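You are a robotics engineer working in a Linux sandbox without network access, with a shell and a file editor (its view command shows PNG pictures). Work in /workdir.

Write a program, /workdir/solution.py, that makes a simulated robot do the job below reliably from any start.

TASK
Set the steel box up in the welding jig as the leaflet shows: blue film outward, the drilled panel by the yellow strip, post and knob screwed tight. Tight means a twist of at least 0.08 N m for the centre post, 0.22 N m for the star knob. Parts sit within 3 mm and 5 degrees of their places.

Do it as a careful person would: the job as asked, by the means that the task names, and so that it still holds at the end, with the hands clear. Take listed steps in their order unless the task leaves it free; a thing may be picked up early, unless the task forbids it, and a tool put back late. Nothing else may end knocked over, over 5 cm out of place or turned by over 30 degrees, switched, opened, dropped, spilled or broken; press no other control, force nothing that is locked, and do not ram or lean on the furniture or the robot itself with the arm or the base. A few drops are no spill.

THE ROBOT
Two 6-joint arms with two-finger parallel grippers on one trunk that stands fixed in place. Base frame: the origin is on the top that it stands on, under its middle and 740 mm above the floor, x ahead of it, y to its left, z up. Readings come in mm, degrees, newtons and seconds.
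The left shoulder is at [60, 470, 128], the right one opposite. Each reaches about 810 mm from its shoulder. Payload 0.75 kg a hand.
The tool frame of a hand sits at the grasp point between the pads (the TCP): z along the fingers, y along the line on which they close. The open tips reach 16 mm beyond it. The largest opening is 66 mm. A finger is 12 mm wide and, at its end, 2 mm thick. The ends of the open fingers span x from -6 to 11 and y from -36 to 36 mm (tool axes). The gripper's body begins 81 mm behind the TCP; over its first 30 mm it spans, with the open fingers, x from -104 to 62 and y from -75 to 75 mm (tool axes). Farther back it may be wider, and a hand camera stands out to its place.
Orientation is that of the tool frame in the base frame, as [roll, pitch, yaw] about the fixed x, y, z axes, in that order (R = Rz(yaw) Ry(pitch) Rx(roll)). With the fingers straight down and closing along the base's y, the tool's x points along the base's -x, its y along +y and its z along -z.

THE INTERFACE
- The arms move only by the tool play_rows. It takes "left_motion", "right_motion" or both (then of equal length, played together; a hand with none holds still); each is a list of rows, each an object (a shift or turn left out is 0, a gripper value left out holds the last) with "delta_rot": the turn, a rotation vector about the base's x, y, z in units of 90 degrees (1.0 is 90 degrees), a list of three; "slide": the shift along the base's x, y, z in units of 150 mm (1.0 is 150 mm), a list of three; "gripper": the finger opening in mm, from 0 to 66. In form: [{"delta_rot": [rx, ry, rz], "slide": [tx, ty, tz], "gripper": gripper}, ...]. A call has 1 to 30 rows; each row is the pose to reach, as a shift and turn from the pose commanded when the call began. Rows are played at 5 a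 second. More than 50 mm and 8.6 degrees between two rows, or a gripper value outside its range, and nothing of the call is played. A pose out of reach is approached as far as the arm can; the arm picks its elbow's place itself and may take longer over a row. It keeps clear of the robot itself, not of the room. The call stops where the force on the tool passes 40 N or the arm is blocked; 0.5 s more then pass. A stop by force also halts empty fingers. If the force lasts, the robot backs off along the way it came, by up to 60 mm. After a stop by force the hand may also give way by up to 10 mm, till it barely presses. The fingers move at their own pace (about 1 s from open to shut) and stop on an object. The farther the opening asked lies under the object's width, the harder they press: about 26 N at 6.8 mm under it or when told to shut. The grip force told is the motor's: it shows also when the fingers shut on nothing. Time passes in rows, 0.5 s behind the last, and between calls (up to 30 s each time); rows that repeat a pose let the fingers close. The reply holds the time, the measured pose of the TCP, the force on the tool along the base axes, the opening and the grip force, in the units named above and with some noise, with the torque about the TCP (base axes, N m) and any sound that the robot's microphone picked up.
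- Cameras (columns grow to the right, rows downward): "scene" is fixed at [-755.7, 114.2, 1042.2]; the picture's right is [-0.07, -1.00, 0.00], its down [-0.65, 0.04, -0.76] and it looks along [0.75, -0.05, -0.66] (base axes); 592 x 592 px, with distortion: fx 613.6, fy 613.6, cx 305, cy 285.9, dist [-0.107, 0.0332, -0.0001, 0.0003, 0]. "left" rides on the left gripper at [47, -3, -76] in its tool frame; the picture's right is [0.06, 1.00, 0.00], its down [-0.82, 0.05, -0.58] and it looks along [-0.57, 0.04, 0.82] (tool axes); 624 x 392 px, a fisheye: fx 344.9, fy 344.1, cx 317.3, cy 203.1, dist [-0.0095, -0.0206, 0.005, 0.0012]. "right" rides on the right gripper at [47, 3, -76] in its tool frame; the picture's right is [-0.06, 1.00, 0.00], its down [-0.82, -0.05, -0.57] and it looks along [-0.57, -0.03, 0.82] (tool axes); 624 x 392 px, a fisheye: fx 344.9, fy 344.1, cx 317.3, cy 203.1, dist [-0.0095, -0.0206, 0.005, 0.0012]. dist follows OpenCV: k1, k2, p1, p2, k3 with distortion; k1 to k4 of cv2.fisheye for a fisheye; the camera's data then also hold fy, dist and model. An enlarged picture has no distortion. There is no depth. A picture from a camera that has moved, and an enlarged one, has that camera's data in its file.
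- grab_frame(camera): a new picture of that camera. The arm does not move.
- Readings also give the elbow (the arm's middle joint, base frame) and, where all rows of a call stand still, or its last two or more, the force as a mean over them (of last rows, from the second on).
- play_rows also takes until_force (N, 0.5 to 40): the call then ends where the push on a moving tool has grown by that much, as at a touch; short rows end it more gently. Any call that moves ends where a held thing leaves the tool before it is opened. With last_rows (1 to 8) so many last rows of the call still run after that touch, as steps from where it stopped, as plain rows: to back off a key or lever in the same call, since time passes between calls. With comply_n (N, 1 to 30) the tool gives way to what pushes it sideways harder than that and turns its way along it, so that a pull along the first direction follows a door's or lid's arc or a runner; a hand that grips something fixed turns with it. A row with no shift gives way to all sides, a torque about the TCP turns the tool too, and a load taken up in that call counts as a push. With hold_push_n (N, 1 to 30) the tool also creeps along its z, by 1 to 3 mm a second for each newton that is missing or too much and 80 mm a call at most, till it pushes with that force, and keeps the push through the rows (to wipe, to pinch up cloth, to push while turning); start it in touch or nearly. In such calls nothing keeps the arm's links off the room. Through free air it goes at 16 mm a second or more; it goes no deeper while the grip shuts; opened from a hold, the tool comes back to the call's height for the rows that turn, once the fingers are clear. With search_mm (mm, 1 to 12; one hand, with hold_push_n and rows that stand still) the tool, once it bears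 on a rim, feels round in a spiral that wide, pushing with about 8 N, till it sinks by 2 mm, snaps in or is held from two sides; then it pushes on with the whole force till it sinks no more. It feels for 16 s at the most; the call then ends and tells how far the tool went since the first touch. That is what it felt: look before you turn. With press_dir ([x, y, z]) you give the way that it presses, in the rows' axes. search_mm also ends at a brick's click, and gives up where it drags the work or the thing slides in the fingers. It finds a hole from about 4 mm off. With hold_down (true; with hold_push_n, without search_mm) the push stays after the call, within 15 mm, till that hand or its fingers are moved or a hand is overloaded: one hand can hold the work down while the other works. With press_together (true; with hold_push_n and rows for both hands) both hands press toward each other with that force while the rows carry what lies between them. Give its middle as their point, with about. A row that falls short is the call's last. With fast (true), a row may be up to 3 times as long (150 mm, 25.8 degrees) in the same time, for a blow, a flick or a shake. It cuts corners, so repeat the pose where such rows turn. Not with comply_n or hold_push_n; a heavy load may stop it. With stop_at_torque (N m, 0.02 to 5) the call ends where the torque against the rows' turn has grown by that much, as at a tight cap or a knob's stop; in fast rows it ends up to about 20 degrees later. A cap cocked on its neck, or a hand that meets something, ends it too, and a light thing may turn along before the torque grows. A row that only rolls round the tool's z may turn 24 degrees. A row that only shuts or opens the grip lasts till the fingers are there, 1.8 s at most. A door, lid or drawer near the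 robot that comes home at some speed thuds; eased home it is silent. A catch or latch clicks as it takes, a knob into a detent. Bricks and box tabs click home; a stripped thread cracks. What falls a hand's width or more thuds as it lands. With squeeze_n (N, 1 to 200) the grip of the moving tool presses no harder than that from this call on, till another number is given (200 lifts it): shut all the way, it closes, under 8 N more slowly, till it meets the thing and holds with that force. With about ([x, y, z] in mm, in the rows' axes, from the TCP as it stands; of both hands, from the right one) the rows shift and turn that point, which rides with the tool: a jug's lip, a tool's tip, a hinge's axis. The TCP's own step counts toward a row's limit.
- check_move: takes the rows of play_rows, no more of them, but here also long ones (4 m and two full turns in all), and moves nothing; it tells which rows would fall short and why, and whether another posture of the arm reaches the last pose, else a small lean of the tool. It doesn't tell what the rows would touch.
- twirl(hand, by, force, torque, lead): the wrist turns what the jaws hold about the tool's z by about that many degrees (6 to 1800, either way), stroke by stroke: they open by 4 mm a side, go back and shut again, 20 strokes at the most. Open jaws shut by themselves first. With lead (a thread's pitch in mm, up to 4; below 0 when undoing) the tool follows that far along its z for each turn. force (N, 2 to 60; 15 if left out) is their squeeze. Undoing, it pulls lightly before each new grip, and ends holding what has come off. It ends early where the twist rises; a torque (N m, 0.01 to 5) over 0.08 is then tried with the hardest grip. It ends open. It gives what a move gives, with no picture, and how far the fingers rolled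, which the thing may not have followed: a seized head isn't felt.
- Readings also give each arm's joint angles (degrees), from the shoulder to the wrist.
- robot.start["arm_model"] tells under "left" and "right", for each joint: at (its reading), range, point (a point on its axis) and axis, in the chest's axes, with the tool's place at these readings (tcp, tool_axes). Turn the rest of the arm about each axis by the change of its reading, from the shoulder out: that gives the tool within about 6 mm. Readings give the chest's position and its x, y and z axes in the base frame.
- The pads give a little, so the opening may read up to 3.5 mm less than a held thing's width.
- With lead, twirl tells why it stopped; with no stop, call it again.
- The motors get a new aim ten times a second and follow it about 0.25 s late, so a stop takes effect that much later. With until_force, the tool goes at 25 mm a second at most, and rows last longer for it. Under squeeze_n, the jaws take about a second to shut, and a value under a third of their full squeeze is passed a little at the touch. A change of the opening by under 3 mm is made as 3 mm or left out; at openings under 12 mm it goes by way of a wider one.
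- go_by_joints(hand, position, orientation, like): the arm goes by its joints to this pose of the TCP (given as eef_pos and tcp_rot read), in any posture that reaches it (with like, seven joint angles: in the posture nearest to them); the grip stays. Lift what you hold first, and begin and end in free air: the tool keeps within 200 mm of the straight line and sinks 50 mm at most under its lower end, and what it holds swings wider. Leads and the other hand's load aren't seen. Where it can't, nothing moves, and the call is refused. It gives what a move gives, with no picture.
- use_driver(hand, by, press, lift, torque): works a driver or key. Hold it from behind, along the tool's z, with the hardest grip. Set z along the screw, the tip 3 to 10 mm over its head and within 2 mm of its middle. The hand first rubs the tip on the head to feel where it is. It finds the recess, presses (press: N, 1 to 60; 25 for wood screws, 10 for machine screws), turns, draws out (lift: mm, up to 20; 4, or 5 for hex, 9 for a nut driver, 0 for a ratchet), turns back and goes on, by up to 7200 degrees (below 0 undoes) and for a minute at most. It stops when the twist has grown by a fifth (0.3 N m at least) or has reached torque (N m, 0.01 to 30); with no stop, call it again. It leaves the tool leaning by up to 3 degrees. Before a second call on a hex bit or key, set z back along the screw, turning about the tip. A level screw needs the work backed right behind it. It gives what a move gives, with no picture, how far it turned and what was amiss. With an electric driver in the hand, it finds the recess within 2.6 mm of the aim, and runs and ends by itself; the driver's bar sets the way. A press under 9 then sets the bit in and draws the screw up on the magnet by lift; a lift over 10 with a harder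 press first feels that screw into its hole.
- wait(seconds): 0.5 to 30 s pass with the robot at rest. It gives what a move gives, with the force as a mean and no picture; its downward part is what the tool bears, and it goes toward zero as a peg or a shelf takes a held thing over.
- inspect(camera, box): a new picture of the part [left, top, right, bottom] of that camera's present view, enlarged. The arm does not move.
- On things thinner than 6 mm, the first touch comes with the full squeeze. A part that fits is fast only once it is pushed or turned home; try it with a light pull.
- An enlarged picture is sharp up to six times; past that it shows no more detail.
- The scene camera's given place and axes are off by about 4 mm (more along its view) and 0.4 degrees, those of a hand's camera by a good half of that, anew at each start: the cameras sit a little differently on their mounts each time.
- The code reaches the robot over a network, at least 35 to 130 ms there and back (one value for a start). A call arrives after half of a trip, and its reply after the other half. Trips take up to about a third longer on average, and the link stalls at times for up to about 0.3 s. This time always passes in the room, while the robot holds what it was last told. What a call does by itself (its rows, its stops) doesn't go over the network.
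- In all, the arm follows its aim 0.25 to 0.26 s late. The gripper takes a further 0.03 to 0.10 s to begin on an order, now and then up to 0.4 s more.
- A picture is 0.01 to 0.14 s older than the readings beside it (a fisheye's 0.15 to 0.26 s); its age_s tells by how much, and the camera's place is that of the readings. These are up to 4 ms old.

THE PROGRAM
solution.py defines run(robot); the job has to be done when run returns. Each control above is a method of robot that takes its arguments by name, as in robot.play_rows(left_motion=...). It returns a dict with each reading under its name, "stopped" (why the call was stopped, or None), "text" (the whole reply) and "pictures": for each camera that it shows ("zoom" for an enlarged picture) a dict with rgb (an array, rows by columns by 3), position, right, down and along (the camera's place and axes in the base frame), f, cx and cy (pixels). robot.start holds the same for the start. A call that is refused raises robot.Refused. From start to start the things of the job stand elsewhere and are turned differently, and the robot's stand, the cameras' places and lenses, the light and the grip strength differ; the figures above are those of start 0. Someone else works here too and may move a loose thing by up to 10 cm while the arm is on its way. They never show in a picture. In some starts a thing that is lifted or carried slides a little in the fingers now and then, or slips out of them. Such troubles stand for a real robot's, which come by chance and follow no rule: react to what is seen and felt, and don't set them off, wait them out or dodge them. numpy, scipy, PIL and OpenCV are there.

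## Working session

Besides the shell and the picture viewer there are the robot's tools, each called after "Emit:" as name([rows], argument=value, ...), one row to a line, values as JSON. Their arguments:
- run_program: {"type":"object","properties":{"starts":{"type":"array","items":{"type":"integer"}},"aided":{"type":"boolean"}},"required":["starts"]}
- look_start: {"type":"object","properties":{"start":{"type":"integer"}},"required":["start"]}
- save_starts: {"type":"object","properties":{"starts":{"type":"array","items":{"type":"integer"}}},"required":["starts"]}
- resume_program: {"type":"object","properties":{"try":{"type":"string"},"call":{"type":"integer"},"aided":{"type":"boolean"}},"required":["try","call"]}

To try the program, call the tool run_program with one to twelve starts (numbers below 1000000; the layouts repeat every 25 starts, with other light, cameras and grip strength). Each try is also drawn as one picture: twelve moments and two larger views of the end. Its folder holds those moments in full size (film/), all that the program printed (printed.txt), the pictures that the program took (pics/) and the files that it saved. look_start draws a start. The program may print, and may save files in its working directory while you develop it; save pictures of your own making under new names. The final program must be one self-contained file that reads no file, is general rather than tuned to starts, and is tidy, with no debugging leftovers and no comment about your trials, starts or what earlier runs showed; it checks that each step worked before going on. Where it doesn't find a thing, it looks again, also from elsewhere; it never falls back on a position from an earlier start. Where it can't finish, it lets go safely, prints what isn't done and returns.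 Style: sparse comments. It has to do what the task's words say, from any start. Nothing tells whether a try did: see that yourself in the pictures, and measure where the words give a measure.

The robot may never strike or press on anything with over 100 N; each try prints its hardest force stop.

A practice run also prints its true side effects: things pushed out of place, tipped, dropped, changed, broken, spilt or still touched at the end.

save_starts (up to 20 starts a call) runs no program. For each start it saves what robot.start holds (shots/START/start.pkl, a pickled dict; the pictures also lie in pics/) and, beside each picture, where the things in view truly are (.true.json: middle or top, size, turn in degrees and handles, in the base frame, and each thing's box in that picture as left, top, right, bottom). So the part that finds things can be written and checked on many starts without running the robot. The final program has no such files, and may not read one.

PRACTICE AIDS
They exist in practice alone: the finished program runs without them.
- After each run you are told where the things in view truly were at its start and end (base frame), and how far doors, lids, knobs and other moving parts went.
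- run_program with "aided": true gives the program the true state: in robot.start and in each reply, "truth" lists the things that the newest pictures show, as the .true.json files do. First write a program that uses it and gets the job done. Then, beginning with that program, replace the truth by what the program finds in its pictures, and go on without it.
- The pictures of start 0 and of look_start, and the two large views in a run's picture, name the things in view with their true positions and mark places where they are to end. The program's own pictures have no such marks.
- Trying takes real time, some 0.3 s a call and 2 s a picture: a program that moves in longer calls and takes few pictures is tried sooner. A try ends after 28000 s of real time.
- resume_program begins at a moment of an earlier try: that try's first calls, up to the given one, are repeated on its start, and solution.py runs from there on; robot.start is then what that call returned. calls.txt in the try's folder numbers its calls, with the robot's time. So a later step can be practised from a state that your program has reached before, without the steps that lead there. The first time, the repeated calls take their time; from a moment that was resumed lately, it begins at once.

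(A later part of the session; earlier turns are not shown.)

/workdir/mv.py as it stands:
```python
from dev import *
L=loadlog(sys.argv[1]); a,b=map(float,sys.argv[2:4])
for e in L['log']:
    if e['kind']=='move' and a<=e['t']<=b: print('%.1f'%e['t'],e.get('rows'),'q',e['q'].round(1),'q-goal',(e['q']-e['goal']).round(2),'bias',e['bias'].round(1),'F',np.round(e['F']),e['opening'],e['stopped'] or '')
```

```bash
cd /workdir
awk '$1>=355 && $1<=520' runs/028_start0/say.txt | grep -E "plan|found|TROUBLE|review slot|MOUNT" | cut -c1-130; grep -A1 "TRUTH slot" runs/028_start0/say.txt | grep TRUTH | tr -d '\n' | cut -c1-900; echo; awk '$1>=738 && $1<=812' runs/028_start1/say.txt | grep -v -E "go |anchor" | cut -c1-130; grep -E "found washer|review washer" runs/028_start17/say.txt | head -3; grep -E "found cover|review cover" runs/028_start3/say.txt | head -3;  grep -E "found slot" runs/028_start5/say.txt | tail -1
```

```text
358 v35 TROUBLE the arm was stopped on its way
373 v38 TROUBLE not in place slotted block
373 v38 plan slotted block(342,57,12.6 t0 y32) cost 3.1 width 56 opening 66 lean 15 [-55.6 40.1 78.7 -1.4 45.0 5.4]
378 v39 review slotted block(342,57,12.6 t0 y32) 0.95 280 [0.5 0.9 -0.0 0.0 -0.1 0.1]
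378 v39 review slotted block(419,147,11.8 t1 y179) 0.88 222 [-0.5 -1.5 1.0 -0.4 -0.2 0.5]
412 v43 MOUNTED slotted block
412 v43 plan slotted block(420,149,12.8 t0 y180) cost 3.2 width 18 opening 34 lean 29 [-50.2 32.4 95.0 37.3 37.0 -74.6]
420 v44 review slotted block(420,149,12.8 t0 y180) 0.95 267 [0.0 0.4 0.3 -0.2 0.1 -0.1]
456 v48 MOUNTED slotted block
470 v51 found slotted block(348,288,37.4 t87 y-46)
470 v51 plan slotted block(348,288,37.4 t87 y-46) cost 3.3 width 56 opening 66 lean 17 [-21.9 23.9 102.4 -18.7 61.6 -54.0]
480 v52 review slotted block(348,288,37.4 t87 y-46) 0.85 131 [0.3 -1.5 -0.6 1.0 0.7 0.2]
505 v53 plan slotted block(270,39,19.6 t90 y-60) cost 3.2 width 56 opening 66 lean 7 [-60.1 43.6 72.0 -8.9 64.0 -84.5]
509 v54 review slotted block(270,39,19.6 t90 y-60) 0.83 234 [2.6 -0.4 0.1 0.4 0.2 0.2]
   TRUTH slotted block [253.0 189.0 30.0] y-45 t0   TRUTH slotted block [353.0 286.0 37.0] y135 t90   TRUTH slotted block [377.0 313.0 30.0] y135 t0   TRUTH slotted block [271.0 295.0 30.0] y-135 t0   TRUTH slotted block [274.0 34.0 21.0] y120 t90   TRUTH slotted block [274.0 36.0 21.0] y120 t90

739 v94 review washer(700,669,5.2 t0 y-0) 0.73 79 [0.6 0.3 3.3 -0.0 -0.0 -0.0]
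749 v94 creep -0.29 -3.51 [-0.8 -0.2 -1.3 -0.7 1.1 0.1]
750 v94 creep 2.97 1.77 [-0.4 0.8 -2.5 -0.9 1.6 -0.1]
753 v94 TROUBLE the fingers met something on their way to the washer
753 v94 recover 46.10 False
756 v94 plan washer(700,669,8.6 t0 y-0) cost 2.6 width 30 opening 46 lean 22 [15.5 71.2 23.4 6.6 61.8 163.7]
760 v95 review washer(700,669,8.6 t0 y-0) 0.71 77 [0.2 -0.3 0.2 -0.0 -0.0 -0.0]
764 v95 creep -0.29 -2.04 [0.8 -0.3 -0.2 -0.8 1.0 0.2]
766 v95 creep 3.48 3.14 [1.2 -0.8 -2.9 -1.3 1.6 -0.0]
769 v95 TROUBLE the fingers met something on their way to the washer
769 v95 recover 46.10 False
772 v95 plan washer(700,669,8.7 t0 y-0) cost 2.6 width 30 opening 46 lean 22 [15.5 71.2 23.3 6.6 61.9 163.7]
776 v96 review washer(700,669,8.7 t0 y-0) 0.71 77 [0.0 0.3 0.5 0.0 -0.0 -0.0]
780 v96 creep -0.05 2.87 [3.0 1.1 0.5 -0.4 0.5 0.1]
781 v96 creep 0.29 7.26 [2.4 1.3 1.3 -0.7 1.1 0.2]
785 v96 TROUBLE the fingers met something on their way to the washer
785 v96 recover 46.10 False
788 v96 plan washer(700,669,9.2 t0 y-0) cost 2.5 width 30 opening 46 lean 22 [15.5 71.3 23.2 6.6 62.0 163.7]
792 v97 review washer(700,669,9.2 t0 y-0) 0.71 77 [-0.3 0.1 0.1 -0.0 -0.0 -0.0]
796 v97 creep -1.57 -3.03 [1.3 1.2 1.5 -0.7 1.3 0.2]
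797 v97 creep 1.28 1.30 [1.6 -0.1 -0.6 -1.4 2.2 -0.1]
800 v97 at grip [0.9 1.0 1.9 -0.1 0.2 0.3]
802 v97 gripped 28.30 [0.9 1.0 0.1 -0.0 0.3 -0.2]
804 v97 lifted [-0.7 -0.1 -2.8 0.3 0.4 -0.8] 28.10
810 v98 in hand washer 0.86 79 [-1.7 -0.2 4.4 0.8 2.0 0.3]
57 v17 found washer(775,225,5.7 t0 y0)
853 v104 found washer(776,226,5.8 t0 y0)
890 v107 found washer(777,225,5.1 t0 y-0)
58 v17 found cover(33,-166,13.2 t1 y126)
673 v87 found cover(32,-166,12.9 t1 y126)
700 v90 found cover(32,-166,13.4 t1 y126)
719 v91 found slotted block(-14,143,11.3 t0 y59)
```

```bash
cd /workdir && python3 mv.py 028_start1 739 753.5 | cut -c1-190; python3 mv.py 028_start1 779 785.5 | cut -c1-190;  awk '$1>=895 && $1<=910' runs/028_start2/say.txt | grep -E "plan|review cov|creep" | cut -c1-130;
```

```text
740.3 4 q [ 15.3  66.   28.4   6.6  62.  163.4] q-goal [ 0.   -0.48  0.63 -0.08 -0.17 -0.04] bias [-0.   0.   0.1 -0.   0.1  0. ] F [-10.  -3.   0.] 46.1 
741.4 3 q [ 15.2  66.7  28.3   6.8  61.2 163.7] q-goal [-0.04  0.24  0.07 -0.03 -0.2   0.34] bias [-0.   0.   0.1 -0.   0.1  0. ] F [-0. -1.  1.] 46.1 
742.6 3 q [ 15.3  66.3  28.2   6.7  61.9 163.9] q-goal [-0.01 -0.16 -0.02 -0.26  0.53  0.59] bias [-0.   0.1  0.1 -0.1 -0.   0.2] F [-1.  0. -3.] 46.1 
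743.8 3 q [ 15.2  67.2  27.1   7.   61.8 163.1] q-goal [-0.04  0.67 -1.18  0.17  0.3  -0.39] bias [-0.   0.   0.1 -0.2  0.2  0.5] F [5. 2. 1.] 46.1 
745.1 3 q [ 15.3  66.9  26.7   6.8  62.5 163.2] q-goal [-0.01 -0.18 -0.5  -0.09  0.16 -0.06] bias [-0.   0.4  0.1 -0.1  0.4  0.3] F [-5. -2. -0.] 46.1 
746.4 3 q [ 15.2  67.1  26.6   6.7  62.3 163.4] q-goal [-0.03 -0.15 -0.17 -0.08 -0.53 -0.06] bias [-0.   0.4  0.1 -0.1  0.5  0.3] F [2. 1. 2.] 46.1 
747.5 3 q [ 15.3  67.5  25.9   6.8  63.1 163.7] q-goal [-0.01  0.27 -0.76  0.03  0.27  0.27] bias [-0.   0.3  0.1 -0.2  0.2  0.2] F [-4.  0.  0.] 46.1 
748.7 3 q [ 15.3  67.7  28.1   7.3  59.4 163.2] q-goal [ 0.01  0.24 -0.43 -0.01  0.05  0.05] bias [-0.   0.4  0.1 -0.2  0.3  0.4] F [10.  3. -1.] 46.1 
749.9 3 q [ 15.2  68.6  28.    7.5  58.1 162.7] q-goal [-0.02 -0.17 -0.21 -0.12  0.12 -0.06] bias [-0.   0.4  0.1 -0.2  0.3  0.4] F [-9. -2.  0.] 46.1 
750.8 2 q [ 15.4  70.1  24.2   6.7  61.2 162.9] q-goal [-0.14 -0.97  1.11  0.12 -1.07 -0.8 ] bias [-0.   0.4  0.1 -0.2  0.3  0.4] F [-11.  -3.   1.] 46.1 
752.0 3 q [ 15.4  70.3  25.5   7.2  60.5 163. ] q-goal [-0.09  0.04  0.41  0.06 -0.06 -0.19] bias [-0.   0.4  0.1 -0.2  0.3  0.4] F [-3. -1. -1.] 46.1 
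753.1 3 q [ 15.4  70.   24.1   6.9  60.7 163. ] q-goal [-0.09 -0.22 -0.73 -0.19 -0.12 -0.18] bias [-0.   0.4  0.3 -0.1  0.3  0.3] F [ 5.  1. -1.] 46.1 
779.0 3 q [ 15.3  66.3  28.9   6.6  60.5 163.4] q-goal [ 0.06 -0.09  0.12  0.05 -0.24 -0.01] bias [-0.   0.2 -0.2 -0.1  0.2  0.2] F [2. 2. 0.] 46.1 
780.2 3 q [ 15.3  67.2  29.5   7.1  59.1 163.2] q-goal [ 0.04 -0.36  0.72 -0.01  0.33  0.01] bias [-0.   0.2 -0.2 -0.1  0.1  0.2] F [-10.  -2.  -0.] 46.1 
781.4 3 q [ 15.3  68.5  29.3   7.3  57.5 163. ] q-goal [ 0.05  0.14 -0.15 -0.27  0.89  0.27] bias [-0.   0.2 -0.2 -0.1  0.1  0.2] F [-10.  -2.   1.] 46.1 
782.5 3 q [ 15.3  68.6  29.5   7.6  56.7 162.9] q-goal [ 0.03  0.2   0.12  0.06 -0.06  0.11] bias [-0.   0.2 -0.2 -0.1  0.1  0.2] F [10.  3.  1.] 46.1 
783.5 2 q [ 15.6  71.   23.4   6.5  62.1 163.4] q-goal [ 0.07 -0.23  0.22 -0.11  0.19 -0.32] bias [-0.   0.2 -0.2 -0.1  0.1  0.3] F [-11.  -3.   0.] 46.1 
784.6 3 q [ 15.5  70.9  24.2   6.3  61.7 163.7] q-goal [ 0.05 -0.18  0.86 -0.03 -0.25 -0.11] bias [-0.   0.2 -0.2 -0.1  0.1  0.3] F [-3. -2. -2.] 46.1 
898 v101 review cover(160,-164,14.5 t1 y131) 0.86 297 [-0.8 -2.7 -0.3 -0.5 0.6 -0.3]
905 v101 creep -0.45 2.84 [0.3 -2.6 1.6 0.7 -1.5 -0.3]
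906 v101 creep 0.52 0.75 [1.5 -0.2 -1.8 1.7 0.2 -0.5]
```

```bash
cd /workdir && awk '($1>=1003 && $1<=1045)||/TRUTH thr/' runs/028_start2/say.txt | grep -v -E "go |anchor|creep" | cut -c1-170; echo;  awk '$1>=622 && $1<=650' runs/028_start2/say.txt | grep -v -E "go |anchor" | cut -c1-200; echo; awk '$1>=706 && $1<=722' runs/028_start17/say.txt | grep -v -E "go " | cut -c1-150; grep -E "wrench" runs/028_start[12]/say.txt | awk '{printf "%s:%s ", $5, $10}'
```

```text
1008 v111 in hand washer 0.90 114 [0.0 -0.1 0.1 -0.2 0.3 0.1]
1008 v111 at gate 20 0 0 [-0.3 0.1 -0.4 -0.6 -0.1 0.1]
1012 v111 landed 1.50 [-0.8 0.3 1.5 0.2 -0.3 1.0]
   TRUTH thrust washer [314.0 251.0 118.0] y-6 t0
1016 v112 check washer 0.64 92 [0.0 -0.5 0.4 -0.0 -0.1 -0.0] loose 0.80 115 [-1.2 -0.4 2.5 0.5 -1.5 0.0]
1016 v112 TROUBLE not in place washer
1016 v112 plan washer(322,257,120.2 t2 y-89) cost 1.1 width 30 opening 46 lean 1 [-37.8 9.2 99.5 -2.8 71.8 -111.3]
1023 v113 review washer(322,257,120.2 t2 y-89) 0.68 89 [2.2 -1.4 0.2 0.1 0.2 0.0]
1030 v113 at grip [-0.4 -0.7 0.1 -0.3 -0.4 0.2]
1031 v113 gripped 28.50 [-0.2 -0.4 -0.1 -0.2 -0.5 -0.1]
1033 v113 lifted [0.1 0.1 -0.3 0.1 -0.0 -0.2] 28.50
1035 v114 in hand washer 0.78 96 [-0.0 -0.1 1.1 0.9 -2.1 -0.0]
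1039 v115 in hand washer 0.79 98 [0.0 -0.2 0.0 -0.9 -0.0 -0.0]
   TRUTH thrust washer [315.0 251.0 118.0] y9 t0

622 v51 creep 0.85 0.77 [0.7 0.1 -1.1 -0.3 -1.6 0.1]
623 v51 creep 0.99 0.41 [0.3 -0.0 -0.8 -0.2 -0.8 -0.5]
624 v51 creep 1.03 2.04 [0.0 0.4 -1.0 -0.2 -1.0 0.0]
624 v52 in hand slotted block 0.91 187 [-0.0 -0.0 -0.1 -0.1 0.0 0.1]
624 v52 landed -0.00 [-0.4 -0.2 0.1 0.8 0.6 0.0]
629 v53 check slotted block 0.90 206 [-0.1 -0.2 -0.6 -0.0 0.0 -0.0] loose 0.92 210 [-0.6 -0.1 -1.2 0.2 0.2 -0.1]
629 v53 MOUNTED slotted block
629 v53 plan slotted block(150,333,12.9 t0 y118) cost 3.0 width 56 opening 66 lean 0 [-53.3 -10.5 143.2 -2.4 49.0 100.4]
633 v54 review slotted block(150,333,12.9 t0 y118) 0.97 257 [-0.6 0.1 0.7 -0.4 -0.1 -0.0]
634 v54 REPLY None 
634 v54 REPLY None 
634 v54 TROUBLE the arm was stopped
634 v54 recover 66.10 False
638 v54 plan slotted block(359,58,13.4 t0 y-75) cost 2.9 width 56 opening 66 lean 7 [-52.1 49.8 59.6 -9.1 75.1 -63.3]
645 v55 review slotted block(359,58,13.4 t0 y-75) 0.91 255 [-0.4 0.3 -0.6 -0.3 0.0 0.2]
648 v55 creep -2.87 -1.06 [0.9 -1.9 2.2 0.5 0.3 -0.4]
649 v55 creep -1.50 1.58 [-0.1 -1.5 1.6 0.2 -0.1 -0.4]

710 v83 at gate 23 0 0 [1.6 -1.8 -0.9 -1.4 -0.0 -0.3]
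711 v83 creep 1.55 -0.57 [0.0 0.2 -2.1 -0.5 0.7 -0.3]
712 v83 creep 1.43 0.43 [0.2 0.3 -0.8 -0.5 0.7 -0.3]
713 v83 creep 1.91 0.73 [-1.1 1.1 -2.1 -1.0 0.5 -0.2]
714 v83 creep 3.94 5.96 [-0.0 0.6 -4.1 -1.3 0.1 -0.4]
715 v83 creep 6.18 13.22 [1.6 -1.2 -6.0 -0.6 0.5 -0.4]
715 v84 anchor 0.82 628 [-0.4 0.2 -0.2 -0.0 0.0 0.0]
715 v85 afar 0.75 1157 [-1.5 1.9 -3.7 0.1 -0.1 -0.0]
715 v85 in hand short panel 0.87 159 [0.7 -0.3 -0.2 -0.4 -4.5 0.0]
715 v85 landed 5.00 [-2.6 0.1 5.4 -1.3 4.5 0.4]
719 v85 recover 1.30 True
722 v86 in hand short panel 0.73 43 [0.0 0.3 0.0 0.0 0.0 -0.2]
0.15:82.0, 0.16:76.0, 0.25:71.0, 0.20:71.0, 0.13:-19.0, 0.15:-25.0, 0.16:-31.0, 0.16:-37.0, 0.19:-43.0, 0.18:-49.0, 0.19:-55.0, 0.18:-62.0, 0.23:-68.0, 0.22:-75.0, 0.21:-80.0, 0.25:-86.0, 0.42:-92.0, 0.29:-98.0, 0.16:93.0, 0.16:93.0, 0.15:93.0, 0.22:93.0, 0.20:93.0, 0.14:93.0, 0.15:93.0, 0.16:102.0, 0.21:96.0, 0.19:90.0, 0.21:84.0, 0.22:78.0, 0.21:72.0, 0.21:66.0, 0.23:59.0, 0.20:52.0, 0.27:47.0, 0.28:41.0, 0.30:35.0, 0.32:29.0, 0.35:23.0, 
```

```bash
cd /workdir && ls && wc -l src/*.py
```

```text
backups
build.py
calfit.py
dev.py
e1.py
ed.py
exp1.py
exp2.py
exp3.py
exp4.py
exp5.py
exp_lib.py
explore_lib.py
hv.py
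jigfit.py
jigobs2.pkl
mont.py
mv.py
pics
runs
shots
solution.py
src
start0
sv.py
t1.py
t10.py
t11.py
t12.py
t13.py
t14.py
t15.py
t16.py
t17.py
t18.py
t19.py
t2.py
t20.py
t21.py
t22.py
t23.py
t24.py
t25.py
t26.py
t27.py
t28.py
t29.py
t3.py
t30.py
t31.py
t32.py
t33.py
t34.py
t35.py
t36.py
t37.py
t4.py
t5.py
t6.py
t7.py
t8.py
t9.py
tab.py
   194 src/a_geom.py
    45 src/b_kin.py
   124 src/c_shape.py
   138 src/d_parts.py
    88 src/d_things.py
   169 src/e_fit.py
    85 src/f_calib.py
   228 src/g_arm.py
   244 src/h_find.py
   199 src/i_world.py
   119 src/j_plan.py
   258 src/k_eyes.py
   195 src/l_hands.py
   197 src/m_job.py
    77 src/z_dev.py
  2360 total
```

```bash
cd /workdir && cat src/a_geom.py src/b_kin.py src/c_shape.py
```

```text
import collections
import contextlib
import functools
import itertools
import math

import cv2
import numpy as np
from scipy.optimize import linear_sum_assignment
from scipy.spatial.transform import Rotation

X, Y, Z = np.eye(3)


def vec(*a):
    return np.array(a, float)


def unit(v):
    return v / (np.linalg.norm(v, axis=-1, keepdims=True) + 1e-12)


def norm(v):
    return float(np.linalg.norm(v))


def rot(v):
    return cv2.Rodrigues(np.radians(np.asarray(v, float)))[0]


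def rotvec(R):
    return Rotation.from_matrix(R).as_rotvec(degrees=True)


def rz(a):
    return rot(Z * a)


def wrap(a, period=360.0):
    return (a + period / 2) % period - period / 2


def heading(v):
    return math.degrees(math.atan2(v[1], v[0]))


def angle(a, b):
    return math.degrees(math.acos(np.clip(unit(a) @ unit(b), -1, 1)))


def between(a, b):
    return rot(unit(np.cross(a, b)) * angle(a, b))


def pose(p=(0, 0, 0), R=None):
    T = np.eye(4)
    T[:3, 3] = p
    if R is not None:
        T[:3, :3] = R
    return T


def inv(T):
    return np.linalg.inv(T)


def apply(T, P):
    return np.asarray(P, float) @ T[:3, :3].T + T[:3, 3]


def shifted(T, d):
    return pose(T[:3, 3] + d, T[:3, :3])


def turned(T, R, about=None):
    c = T[:3, 3] if about is None else about
    return pose(c + R @ (T[:3, 3] - c), R @ T[:3, :3])


def gap(A, B):
    return norm(A[:3, 3] - B[:3, 3]), norm(rotvec(A[:3, :3] @ B[:3, :3].T))


def blend(A, B, s):
    return pose(A[:3, 3] + s * (B[:3, 3] - A[:3, 3]), rot(s * rotvec(B[:3, :3] @ A[:3, :3].T)) @ A[:3, :3])


class View:
    """A picture with its lens; T is the camera's pose in the base frame."""

    def __init__(self, pic, table=None):
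        self.rgb = np.ascontiguousarray(pic["rgb"])
        self.h, self.w = self.rgb.shape[:2]
        axes = np.array([pic["right"], pic["down"], pic["along"]], float).T
        self.T = pose(pic["position"], Rotation.from_matrix(axes).as_matrix())
        self.f = vec(pic["f"], pic.get("fy", pic["f"]))
        self.c = vec(pic["cx"], pic["cy"])
        self.dist = np.array(pic.get("dist", [0] * 5), float)
        self.fisheye = pic.get("model") == "fisheye"
        self.free = np.ones((self.h, self.w), bool)
        lab = cv2.cvtColor(self.rgb.astype(np.float32) / 255, cv2.COLOR_RGB2Lab)
        self.lab = cv2.GaussianBlur(lab, (0, 0), 0.6)
        self.grain = 0.35 + 1.5 * float(np.median(np.linalg.norm(self.lab[:, 2:] - self.lab[:, :-2], axis=2))) / 2
        self.tensors, self.screens, self.hand = {}, [], None
        self.table = table

    def tint(self):
        """Log brightness, redness and blueness of each pixel, against the table's."""
        L = np.log(cv2.GaussianBlur(self.rgb.astype(np.float32), (0, 0), 0.7) + 8)
        F = np.stack([L[..., 1], L[..., 0] - L[..., 1], L[..., 2] - L[..., 1]])
        if self.table is None:
            brown = self.free & (F[1] > 0.05) & (F[1] < 0.35) & (F[2] < -0.03) & (F[2] > -0.3)
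            self.table = np.median(F[:, brown if brown.sum() > 500 else self.free], 1)
        return F - self.table[:, None, None]

    def tensor(self, blur):
        """Edge direction as a doubled angle, fading to zero where there is no edge."""
        if blur not in self.tensors:
            gx, gy = (cv2.Sobel(self.lab, cv2.CV_32F, *d) / 8 for d in ((1, 0), (0, 1)))
            t = np.stack([(gx * gx - gy * gy).sum(2), 2 * (gx * gy).sum(2)], 2)
            t /= (gx * gx + gy * gy).sum(2)[..., None] + (3 * self.grain) ** 2
            t[~self.free] = 0
            t[[0, -1]] = t[:, [0, -1]] = 0
            self.tensors[blur] = cv2.GaussianBlur(t, (0, 0), blur)
        return self.tensors[blur]

    def mask_fingers(self, tool, opening, margin=3):
        mask = np.zeros((self.h, self.w), np.uint8)
        corners = np.array([(6.5, 0, 16), (-3.3, 0, 16), (-17, 5.5, -52), (-21, 7, -75), (0, 70, -75),
                            (26, 70, -46), (26, 14, -46), (13, 27, -33), (6.5, 1.5, 16), (6.5, 0, 16)])
        P = np.vstack([np.linspace(a, b, 12) for a, b in zip(corners, corners[1:])])
        for side in (1, -1):
            Q = (P + Y * opening / 2) * (1, side, 1)
            for part in (Q, Q[24:72], np.vstack([Q[:36], Q[84:]])):
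                cv2.fillPoly(mask, [np.clip(self.project(apply(tool, part)), -9000, 9000).astype(np.int32)], 1)
        size = 2 * round(margin * self.f[0] / 345) + 1
        self.hand = inv(tool), opening
        self.free = cv2.dilate(mask, cv2.getStructuringElement(cv2.MORPH_ELLIPSE, (size, size))) == 0
        self.tensors = {}

    def past_fingers(self, P, uv):
        """Which of the points, at these pixels, the fingers do not hide."""
        free = self.free[uv[:, 1].astype(int), uv[:, 0].astype(int)]
        if self.hand is None:
            return free
        (x, y, z), opening = apply(self.hand[0], P).T, self.hand[1]
        return free | (z < 12) & ((np.abs(y) < opening / 2 - 1) & (opening > 14) | (x > 16 - 0.4 * z))

    def pixels(self, P):
        """Points in the camera's frame to pixels."""
        P = np.asarray(P, float)
        k = self.dist
        if self.fisheye:
            r = np.hypot(P[..., 0], P[..., 1]) + 1e-9
            t = np.minimum(np.arctan2(r, P[..., 2]), 1.5)
            t2 = t * t
            d = t * (1 + t2 * (k[0] + t2 * (k[1] + t2 * (k[2] + t2 * k[3]))))
            return P[..., :2] * (d / r)[..., None] * self.f + self.c
        u = P[..., :2] / np.maximum(P[..., 2:], 1e-3)
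        r2 = np.minimum((u * u).sum(-1), 1.5)
        x, y = u[..., 0], u[..., 1]
        g = 1 + r2 * (k[0] + r2 * (k[1] + r2 * k[4]))
        u = np.stack([x * g + 2 * k[2] * x * y + k[3] * (r2 + 2 * x * x),
                      y * g + k[2] * (r2 + 2 * y * y) + 2 * k[3] * x * y], -1)
        return u * self.f + self.c

    def rays(self, uv):
        """Pixels to unit rays in the camera's frame."""
        uv = np.asarray(uv, float)
        u = (uv - self.c) / self.f
        if self.fisheye:
            k = self.dist
            d = np.linalg.norm(u, axis=-1) + 1e-9
            t = d.copy()
            for _ in range(8):
                t2 = t * t
                t = d / (1 + t2 * (k[0] + t2 * (k[1] + t2 * (k[2] + t2 * k[3]))))
            return np.concatenate([u * (np.sin(t) / d)[..., None], np.cos(t)[..., None]], -1)
        one = np.ones_like(u[..., :1])
        for _ in range(8 if self.dist.any() else 0):
            u = u + (uv - self.pixels(np.concatenate([u, one], -1))) / self.f
        return unit(np.concatenate([u, one], -1))

    def project(self, P):
        return self.pixels(apply(inv(self.T), P))

    def on_plane(self, uv, z):
        d = self.rays(uv) @ self.T[:3, :3].T
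        return self.T[:3, 3] + d * ((z - self.T[2, 3]) / np.minimum(d[..., 2:], -1e-3))

    def inside(self, uv, margin=0):
        return ((uv[..., 0] > margin) & (uv[..., 0] < self.w - 1 - margin)
                & (uv[..., 1] > margin) & (uv[..., 1] < self.h - 1 - margin))


UPPER, FORE, HAND = 305.85, 300.0, 199.7
CRANK = 11.23
# The first two joints are held to where the arm clears its own base.
LOW = vec(-76, -45, 17, -175, 8, -175)
HIGH = vec(62, 70 + CRANK, 178 - CRANK, 175, 126, 175)
AXES = (Z, Y, Y, Z, Y, Z)
LINKS = (0, UPPER, FORE, 0, 0, HAND)


def chain(q, shoulder):
    """Joint points, joint axes and the tool's pose."""
    R, p, points, axes = np.eye(3), shoulder, [], []
    for a, axis, length in zip(q, AXES, LINKS):
        points.append(p)
        axes.append(R @ axis)
        R = R @ rot(axis * a)
        p = p + R[:, 2] * length
    return np.array(points), np.array(axes), pose(p, R)


def forward(q, shoulder):
    return chain(q, shoulder)[2]


def backward(T, shoulder, clamp=False):
    """Elbow-up joint angles for a tool pose, or None where it is too far."""
    w = T[:3, 3] - HAND * T[:3, 2] - shoulder
    d = float(np.clip(norm(w), 60, UPPER + FORE - 0.5))
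    if d != norm(w) and not clamp:
        return None
    bend = math.degrees(math.acos((d * d - UPPER ** 2 - FORE ** 2) / (2 * UPPER * FORE)))
    lift = angle(w, Z) - math.degrees(math.acos((d * d + UPPER ** 2 - FORE ** 2) / (2 * UPPER * d)))
    M = (rz(heading(w)) @ rot(Y * (lift + bend))).T @ T[:3, :3]
    return vec(heading(w), lift, bend, heading(M[:, 2]), angle(M[:, 2], Z), heading((-M[2, 0], M[2, 1])))


def slack(q):
    return -1e3 if q is None else float(np.minimum(q - LOW, HIGH - q).min())


def downward(yaw, lean=0.0, toward=0.0):
    """Tool axes with the camera looking along yaw and the fingers leaning toward a heading."""
    return rot(rz(toward) @ Y * -lean) @ rz(yaw) @ np.diag([-1.0, 1.0, -1.0])


def radial(radii):
    a = np.arange(len(radii)) * 2 * np.pi / len(radii)
    return radii[:, None] * np.stack([np.cos(a), np.sin(a)], 1)


class Shape:
    """Sampled edges and solid pieces of a part, in its own frame."""

    def __init__(self, step=2.5, is_round=False):
        self.step, self.round = step, is_round
        self.edges = np.zeros((0, 13))
        self.walls, self.boxes, self.slabs, self.drums = [], [], [], []

    def add(self, P, along, n1, n2, hollow):
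        cols = [np.broadcast_to(v, P.shape) for v in (P, along, n1, n2)]
        self.edges = np.vstack([self.edges, np.hstack(cols + [np.full((len(P), 1), hollow)])])

    def line(self, a, b, n1, n2=None, hollow=False):
        a, b = vec(*a), vec(*b)
        n = max(1, round(norm(b - a) / self.step))
        self.add(a + np.outer((np.arange(n) + 0.5) / n, b - a), unit(b - a), n1, n1 if n2 is None else n2, hollow)

    def circle(self, c, r, face=Z, side=0, hollow=False):
        n = max(10, round(2 * np.pi * r / self.step))
        u = X if abs(face[0]) < 0.5 else Y
        a = np.arange(n) * 2 * np.pi / n
        out = np.outer(np.cos(a), u) + np.outer(np.sin(a), np.cross(face, u))
        self.add(vec(*c) + r * out, np.cross(face, out), face, out * side if side else face, hollow)

    def loop(self, outline, level, axes=(X, Y, Z)):
        """A figure drawn on a face."""
        P = np.array(outline, float) @ np.array(axes[:2]) + axes[2] * level
        for a, b in zip(P, np.roll(P, -1, 0)):
            self.line(a, b, axes[2])

    def prism(self, outline, lo, hi, axes=(X, Y, Z), ends=(True, True)):
        """An anticlockwise outline drawn out along the third axis."""
        P = np.array(outline, float) @ np.array(axes[:2])
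        w = axes[2]
        sides = unit(np.roll(P, -1, 0) - P)
        normals = np.cross(sides, w)
        for i, p in enumerate(P):
            bend = np.cross(sides[i - 1], sides[i]) @ w
            if abs(bend) > 0.5:
                self.line(p + w * lo, p + w * hi, normals[i - 1], normals[i], bend < 0)
            for level, n, wanted in zip((lo, hi), (-w, w), ends):
                if wanted:
                    self.line(p + w * level, P[(i + 1) % len(P)] + w * level, n, normals[i])

    def box(self, lo, hi, foot=True):
        self.prism([(lo[0], lo[1]), (hi[0], lo[1]), (hi[0], hi[1]), (lo[0], hi[1])], lo[2], hi[2], ends=(foot, True))
        self.boxes.append((vec(*lo), vec(*hi)))

    def rod(self, x, y, r, lo, hi, ends=(True, True)):
        self.walls.append((radial(np.full(48, r)) + (x, y), lo, hi))
        self.drums.append((x, y, r, lo, hi))
        for level, n, wanted in zip((lo, hi), (-Z, Z), ends):
            if wanted:
                self.circle((x, y, level), r, n, 1)

    def solids(self):
        """Each solid piece's pose, half sizes and whether it is round."""
        return ([(pose((lo + hi) / 2), (hi - lo) / 2, False) for lo, hi in self.boxes]
                + [(T, half, False) for T, half in self.slabs]
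                + [(pose((x, y, (lo + hi) / 2)), vec(r, r, (hi - lo) / 2), True) for x, y, r, lo, hi in self.drums])

    def bounds(self):
        """A ball round the solid pieces."""
        centre = np.mean([T[:3, 3] for T, _, _ in self.solids] or [0 * Z], 0)
        return centre, max([norm(T[:3, 3] - centre) + norm(half) for T, half, _ in self.solids], default=0)

    def skin(self, step):
        """Points on the faces of the solid pieces."""
        points = []
        for T, half, is_round in self.solids:
            grid = np.stack(np.meshgrid(*[np.linspace(-1, 1, 1 + math.ceil(2 * h / step)) for h in half]), -1)
            P = grid[np.abs(grid).max(-1) > 0.999]
            if is_round:
                P[:, :2] = unit(P[:, :2]) * np.abs(P[:, :2]).max(1, keepdims=True)
            points.append(apply(T, P * half))
        return np.vstack(points)

    def hides(self, P, eye, grow=-0.25):
        """Which of the points the solid pieces hide from the eye."""
        hidden = np.zeros(len(P), bool)
        centre, radius = self.bounds
        if not (np.linalg.norm(np.cross(unit(P - eye), centre - eye), axis=1) < radius + 2 * grow).any():
            return hidden
        for T, half, is_round in self.solids:
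            Q, D, half = (P - T[:3, 3]) @ T[:3, :3], (eye - P) @ T[:3, :3], half + grow
            D[np.abs(D) < 1e-6] = 1e-6
            a, b = (-half - Q) / D, (half - Q) / D
            if is_round:
                flat = (D[:, :2] ** 2).sum(1)
                mid = -(Q * D)[:, :2].sum(1) / flat
                span = np.sqrt(np.maximum(mid ** 2 - ((Q[:, :2] ** 2).sum(1) - half[0] ** 2) / flat, 0))
                a[:, :2], b[:, :2] = (mid - span)[:, None], (mid + span)[:, None]
            hidden |= np.maximum(np.minimum(a, b).max(1), 0) < np.minimum(np.maximum(a, b).min(1), 1)
        return hidden

    def seen_from(self, eye):
        """Visible edge points and their directions."""
        E = self.edges
        to_eye = unit(eye - E[:, :3])
        a, b = (to_eye * E[:, 6:9]).sum(1), (to_eye * E[:, 9:12]).sum(1)
        keep = np.where(E[:, 12] > 0, np.minimum(a, b) > 0.1, np.maximum(a, b) > 0.03)
        P, D = [E[keep, :3]], [E[keep, 3:6]]
        for ring, lo, hi in self.walls:
            ahead = np.roll(ring, -1, 0)
            along, to_eye = ahead - np.roll(ring, 1, 0), eye[:2] - ring
            facing = along[:, 0] * to_eye[:, 1] - along[:, 1] * to_eye[:, 0]
            after = np.roll(facing, -1)
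            n = max(1, round((hi - lo) / self.step))
            for k in np.flatnonzero(facing * after < 0):
                p = ring[k] + (ahead[k] - ring[k]) * facing[k] / (facing[k] - after[k])
                P.append(vec(*p, lo) + np.outer((np.arange(n) + 0.5) * (hi - lo) / n, Z))
                D.append(np.tile(Z, (n, 1)))
        P, D = np.vstack(P), np.vstack(D)
        keep = ~self.hides(P, eye)
        return P[keep], D[keep]
```

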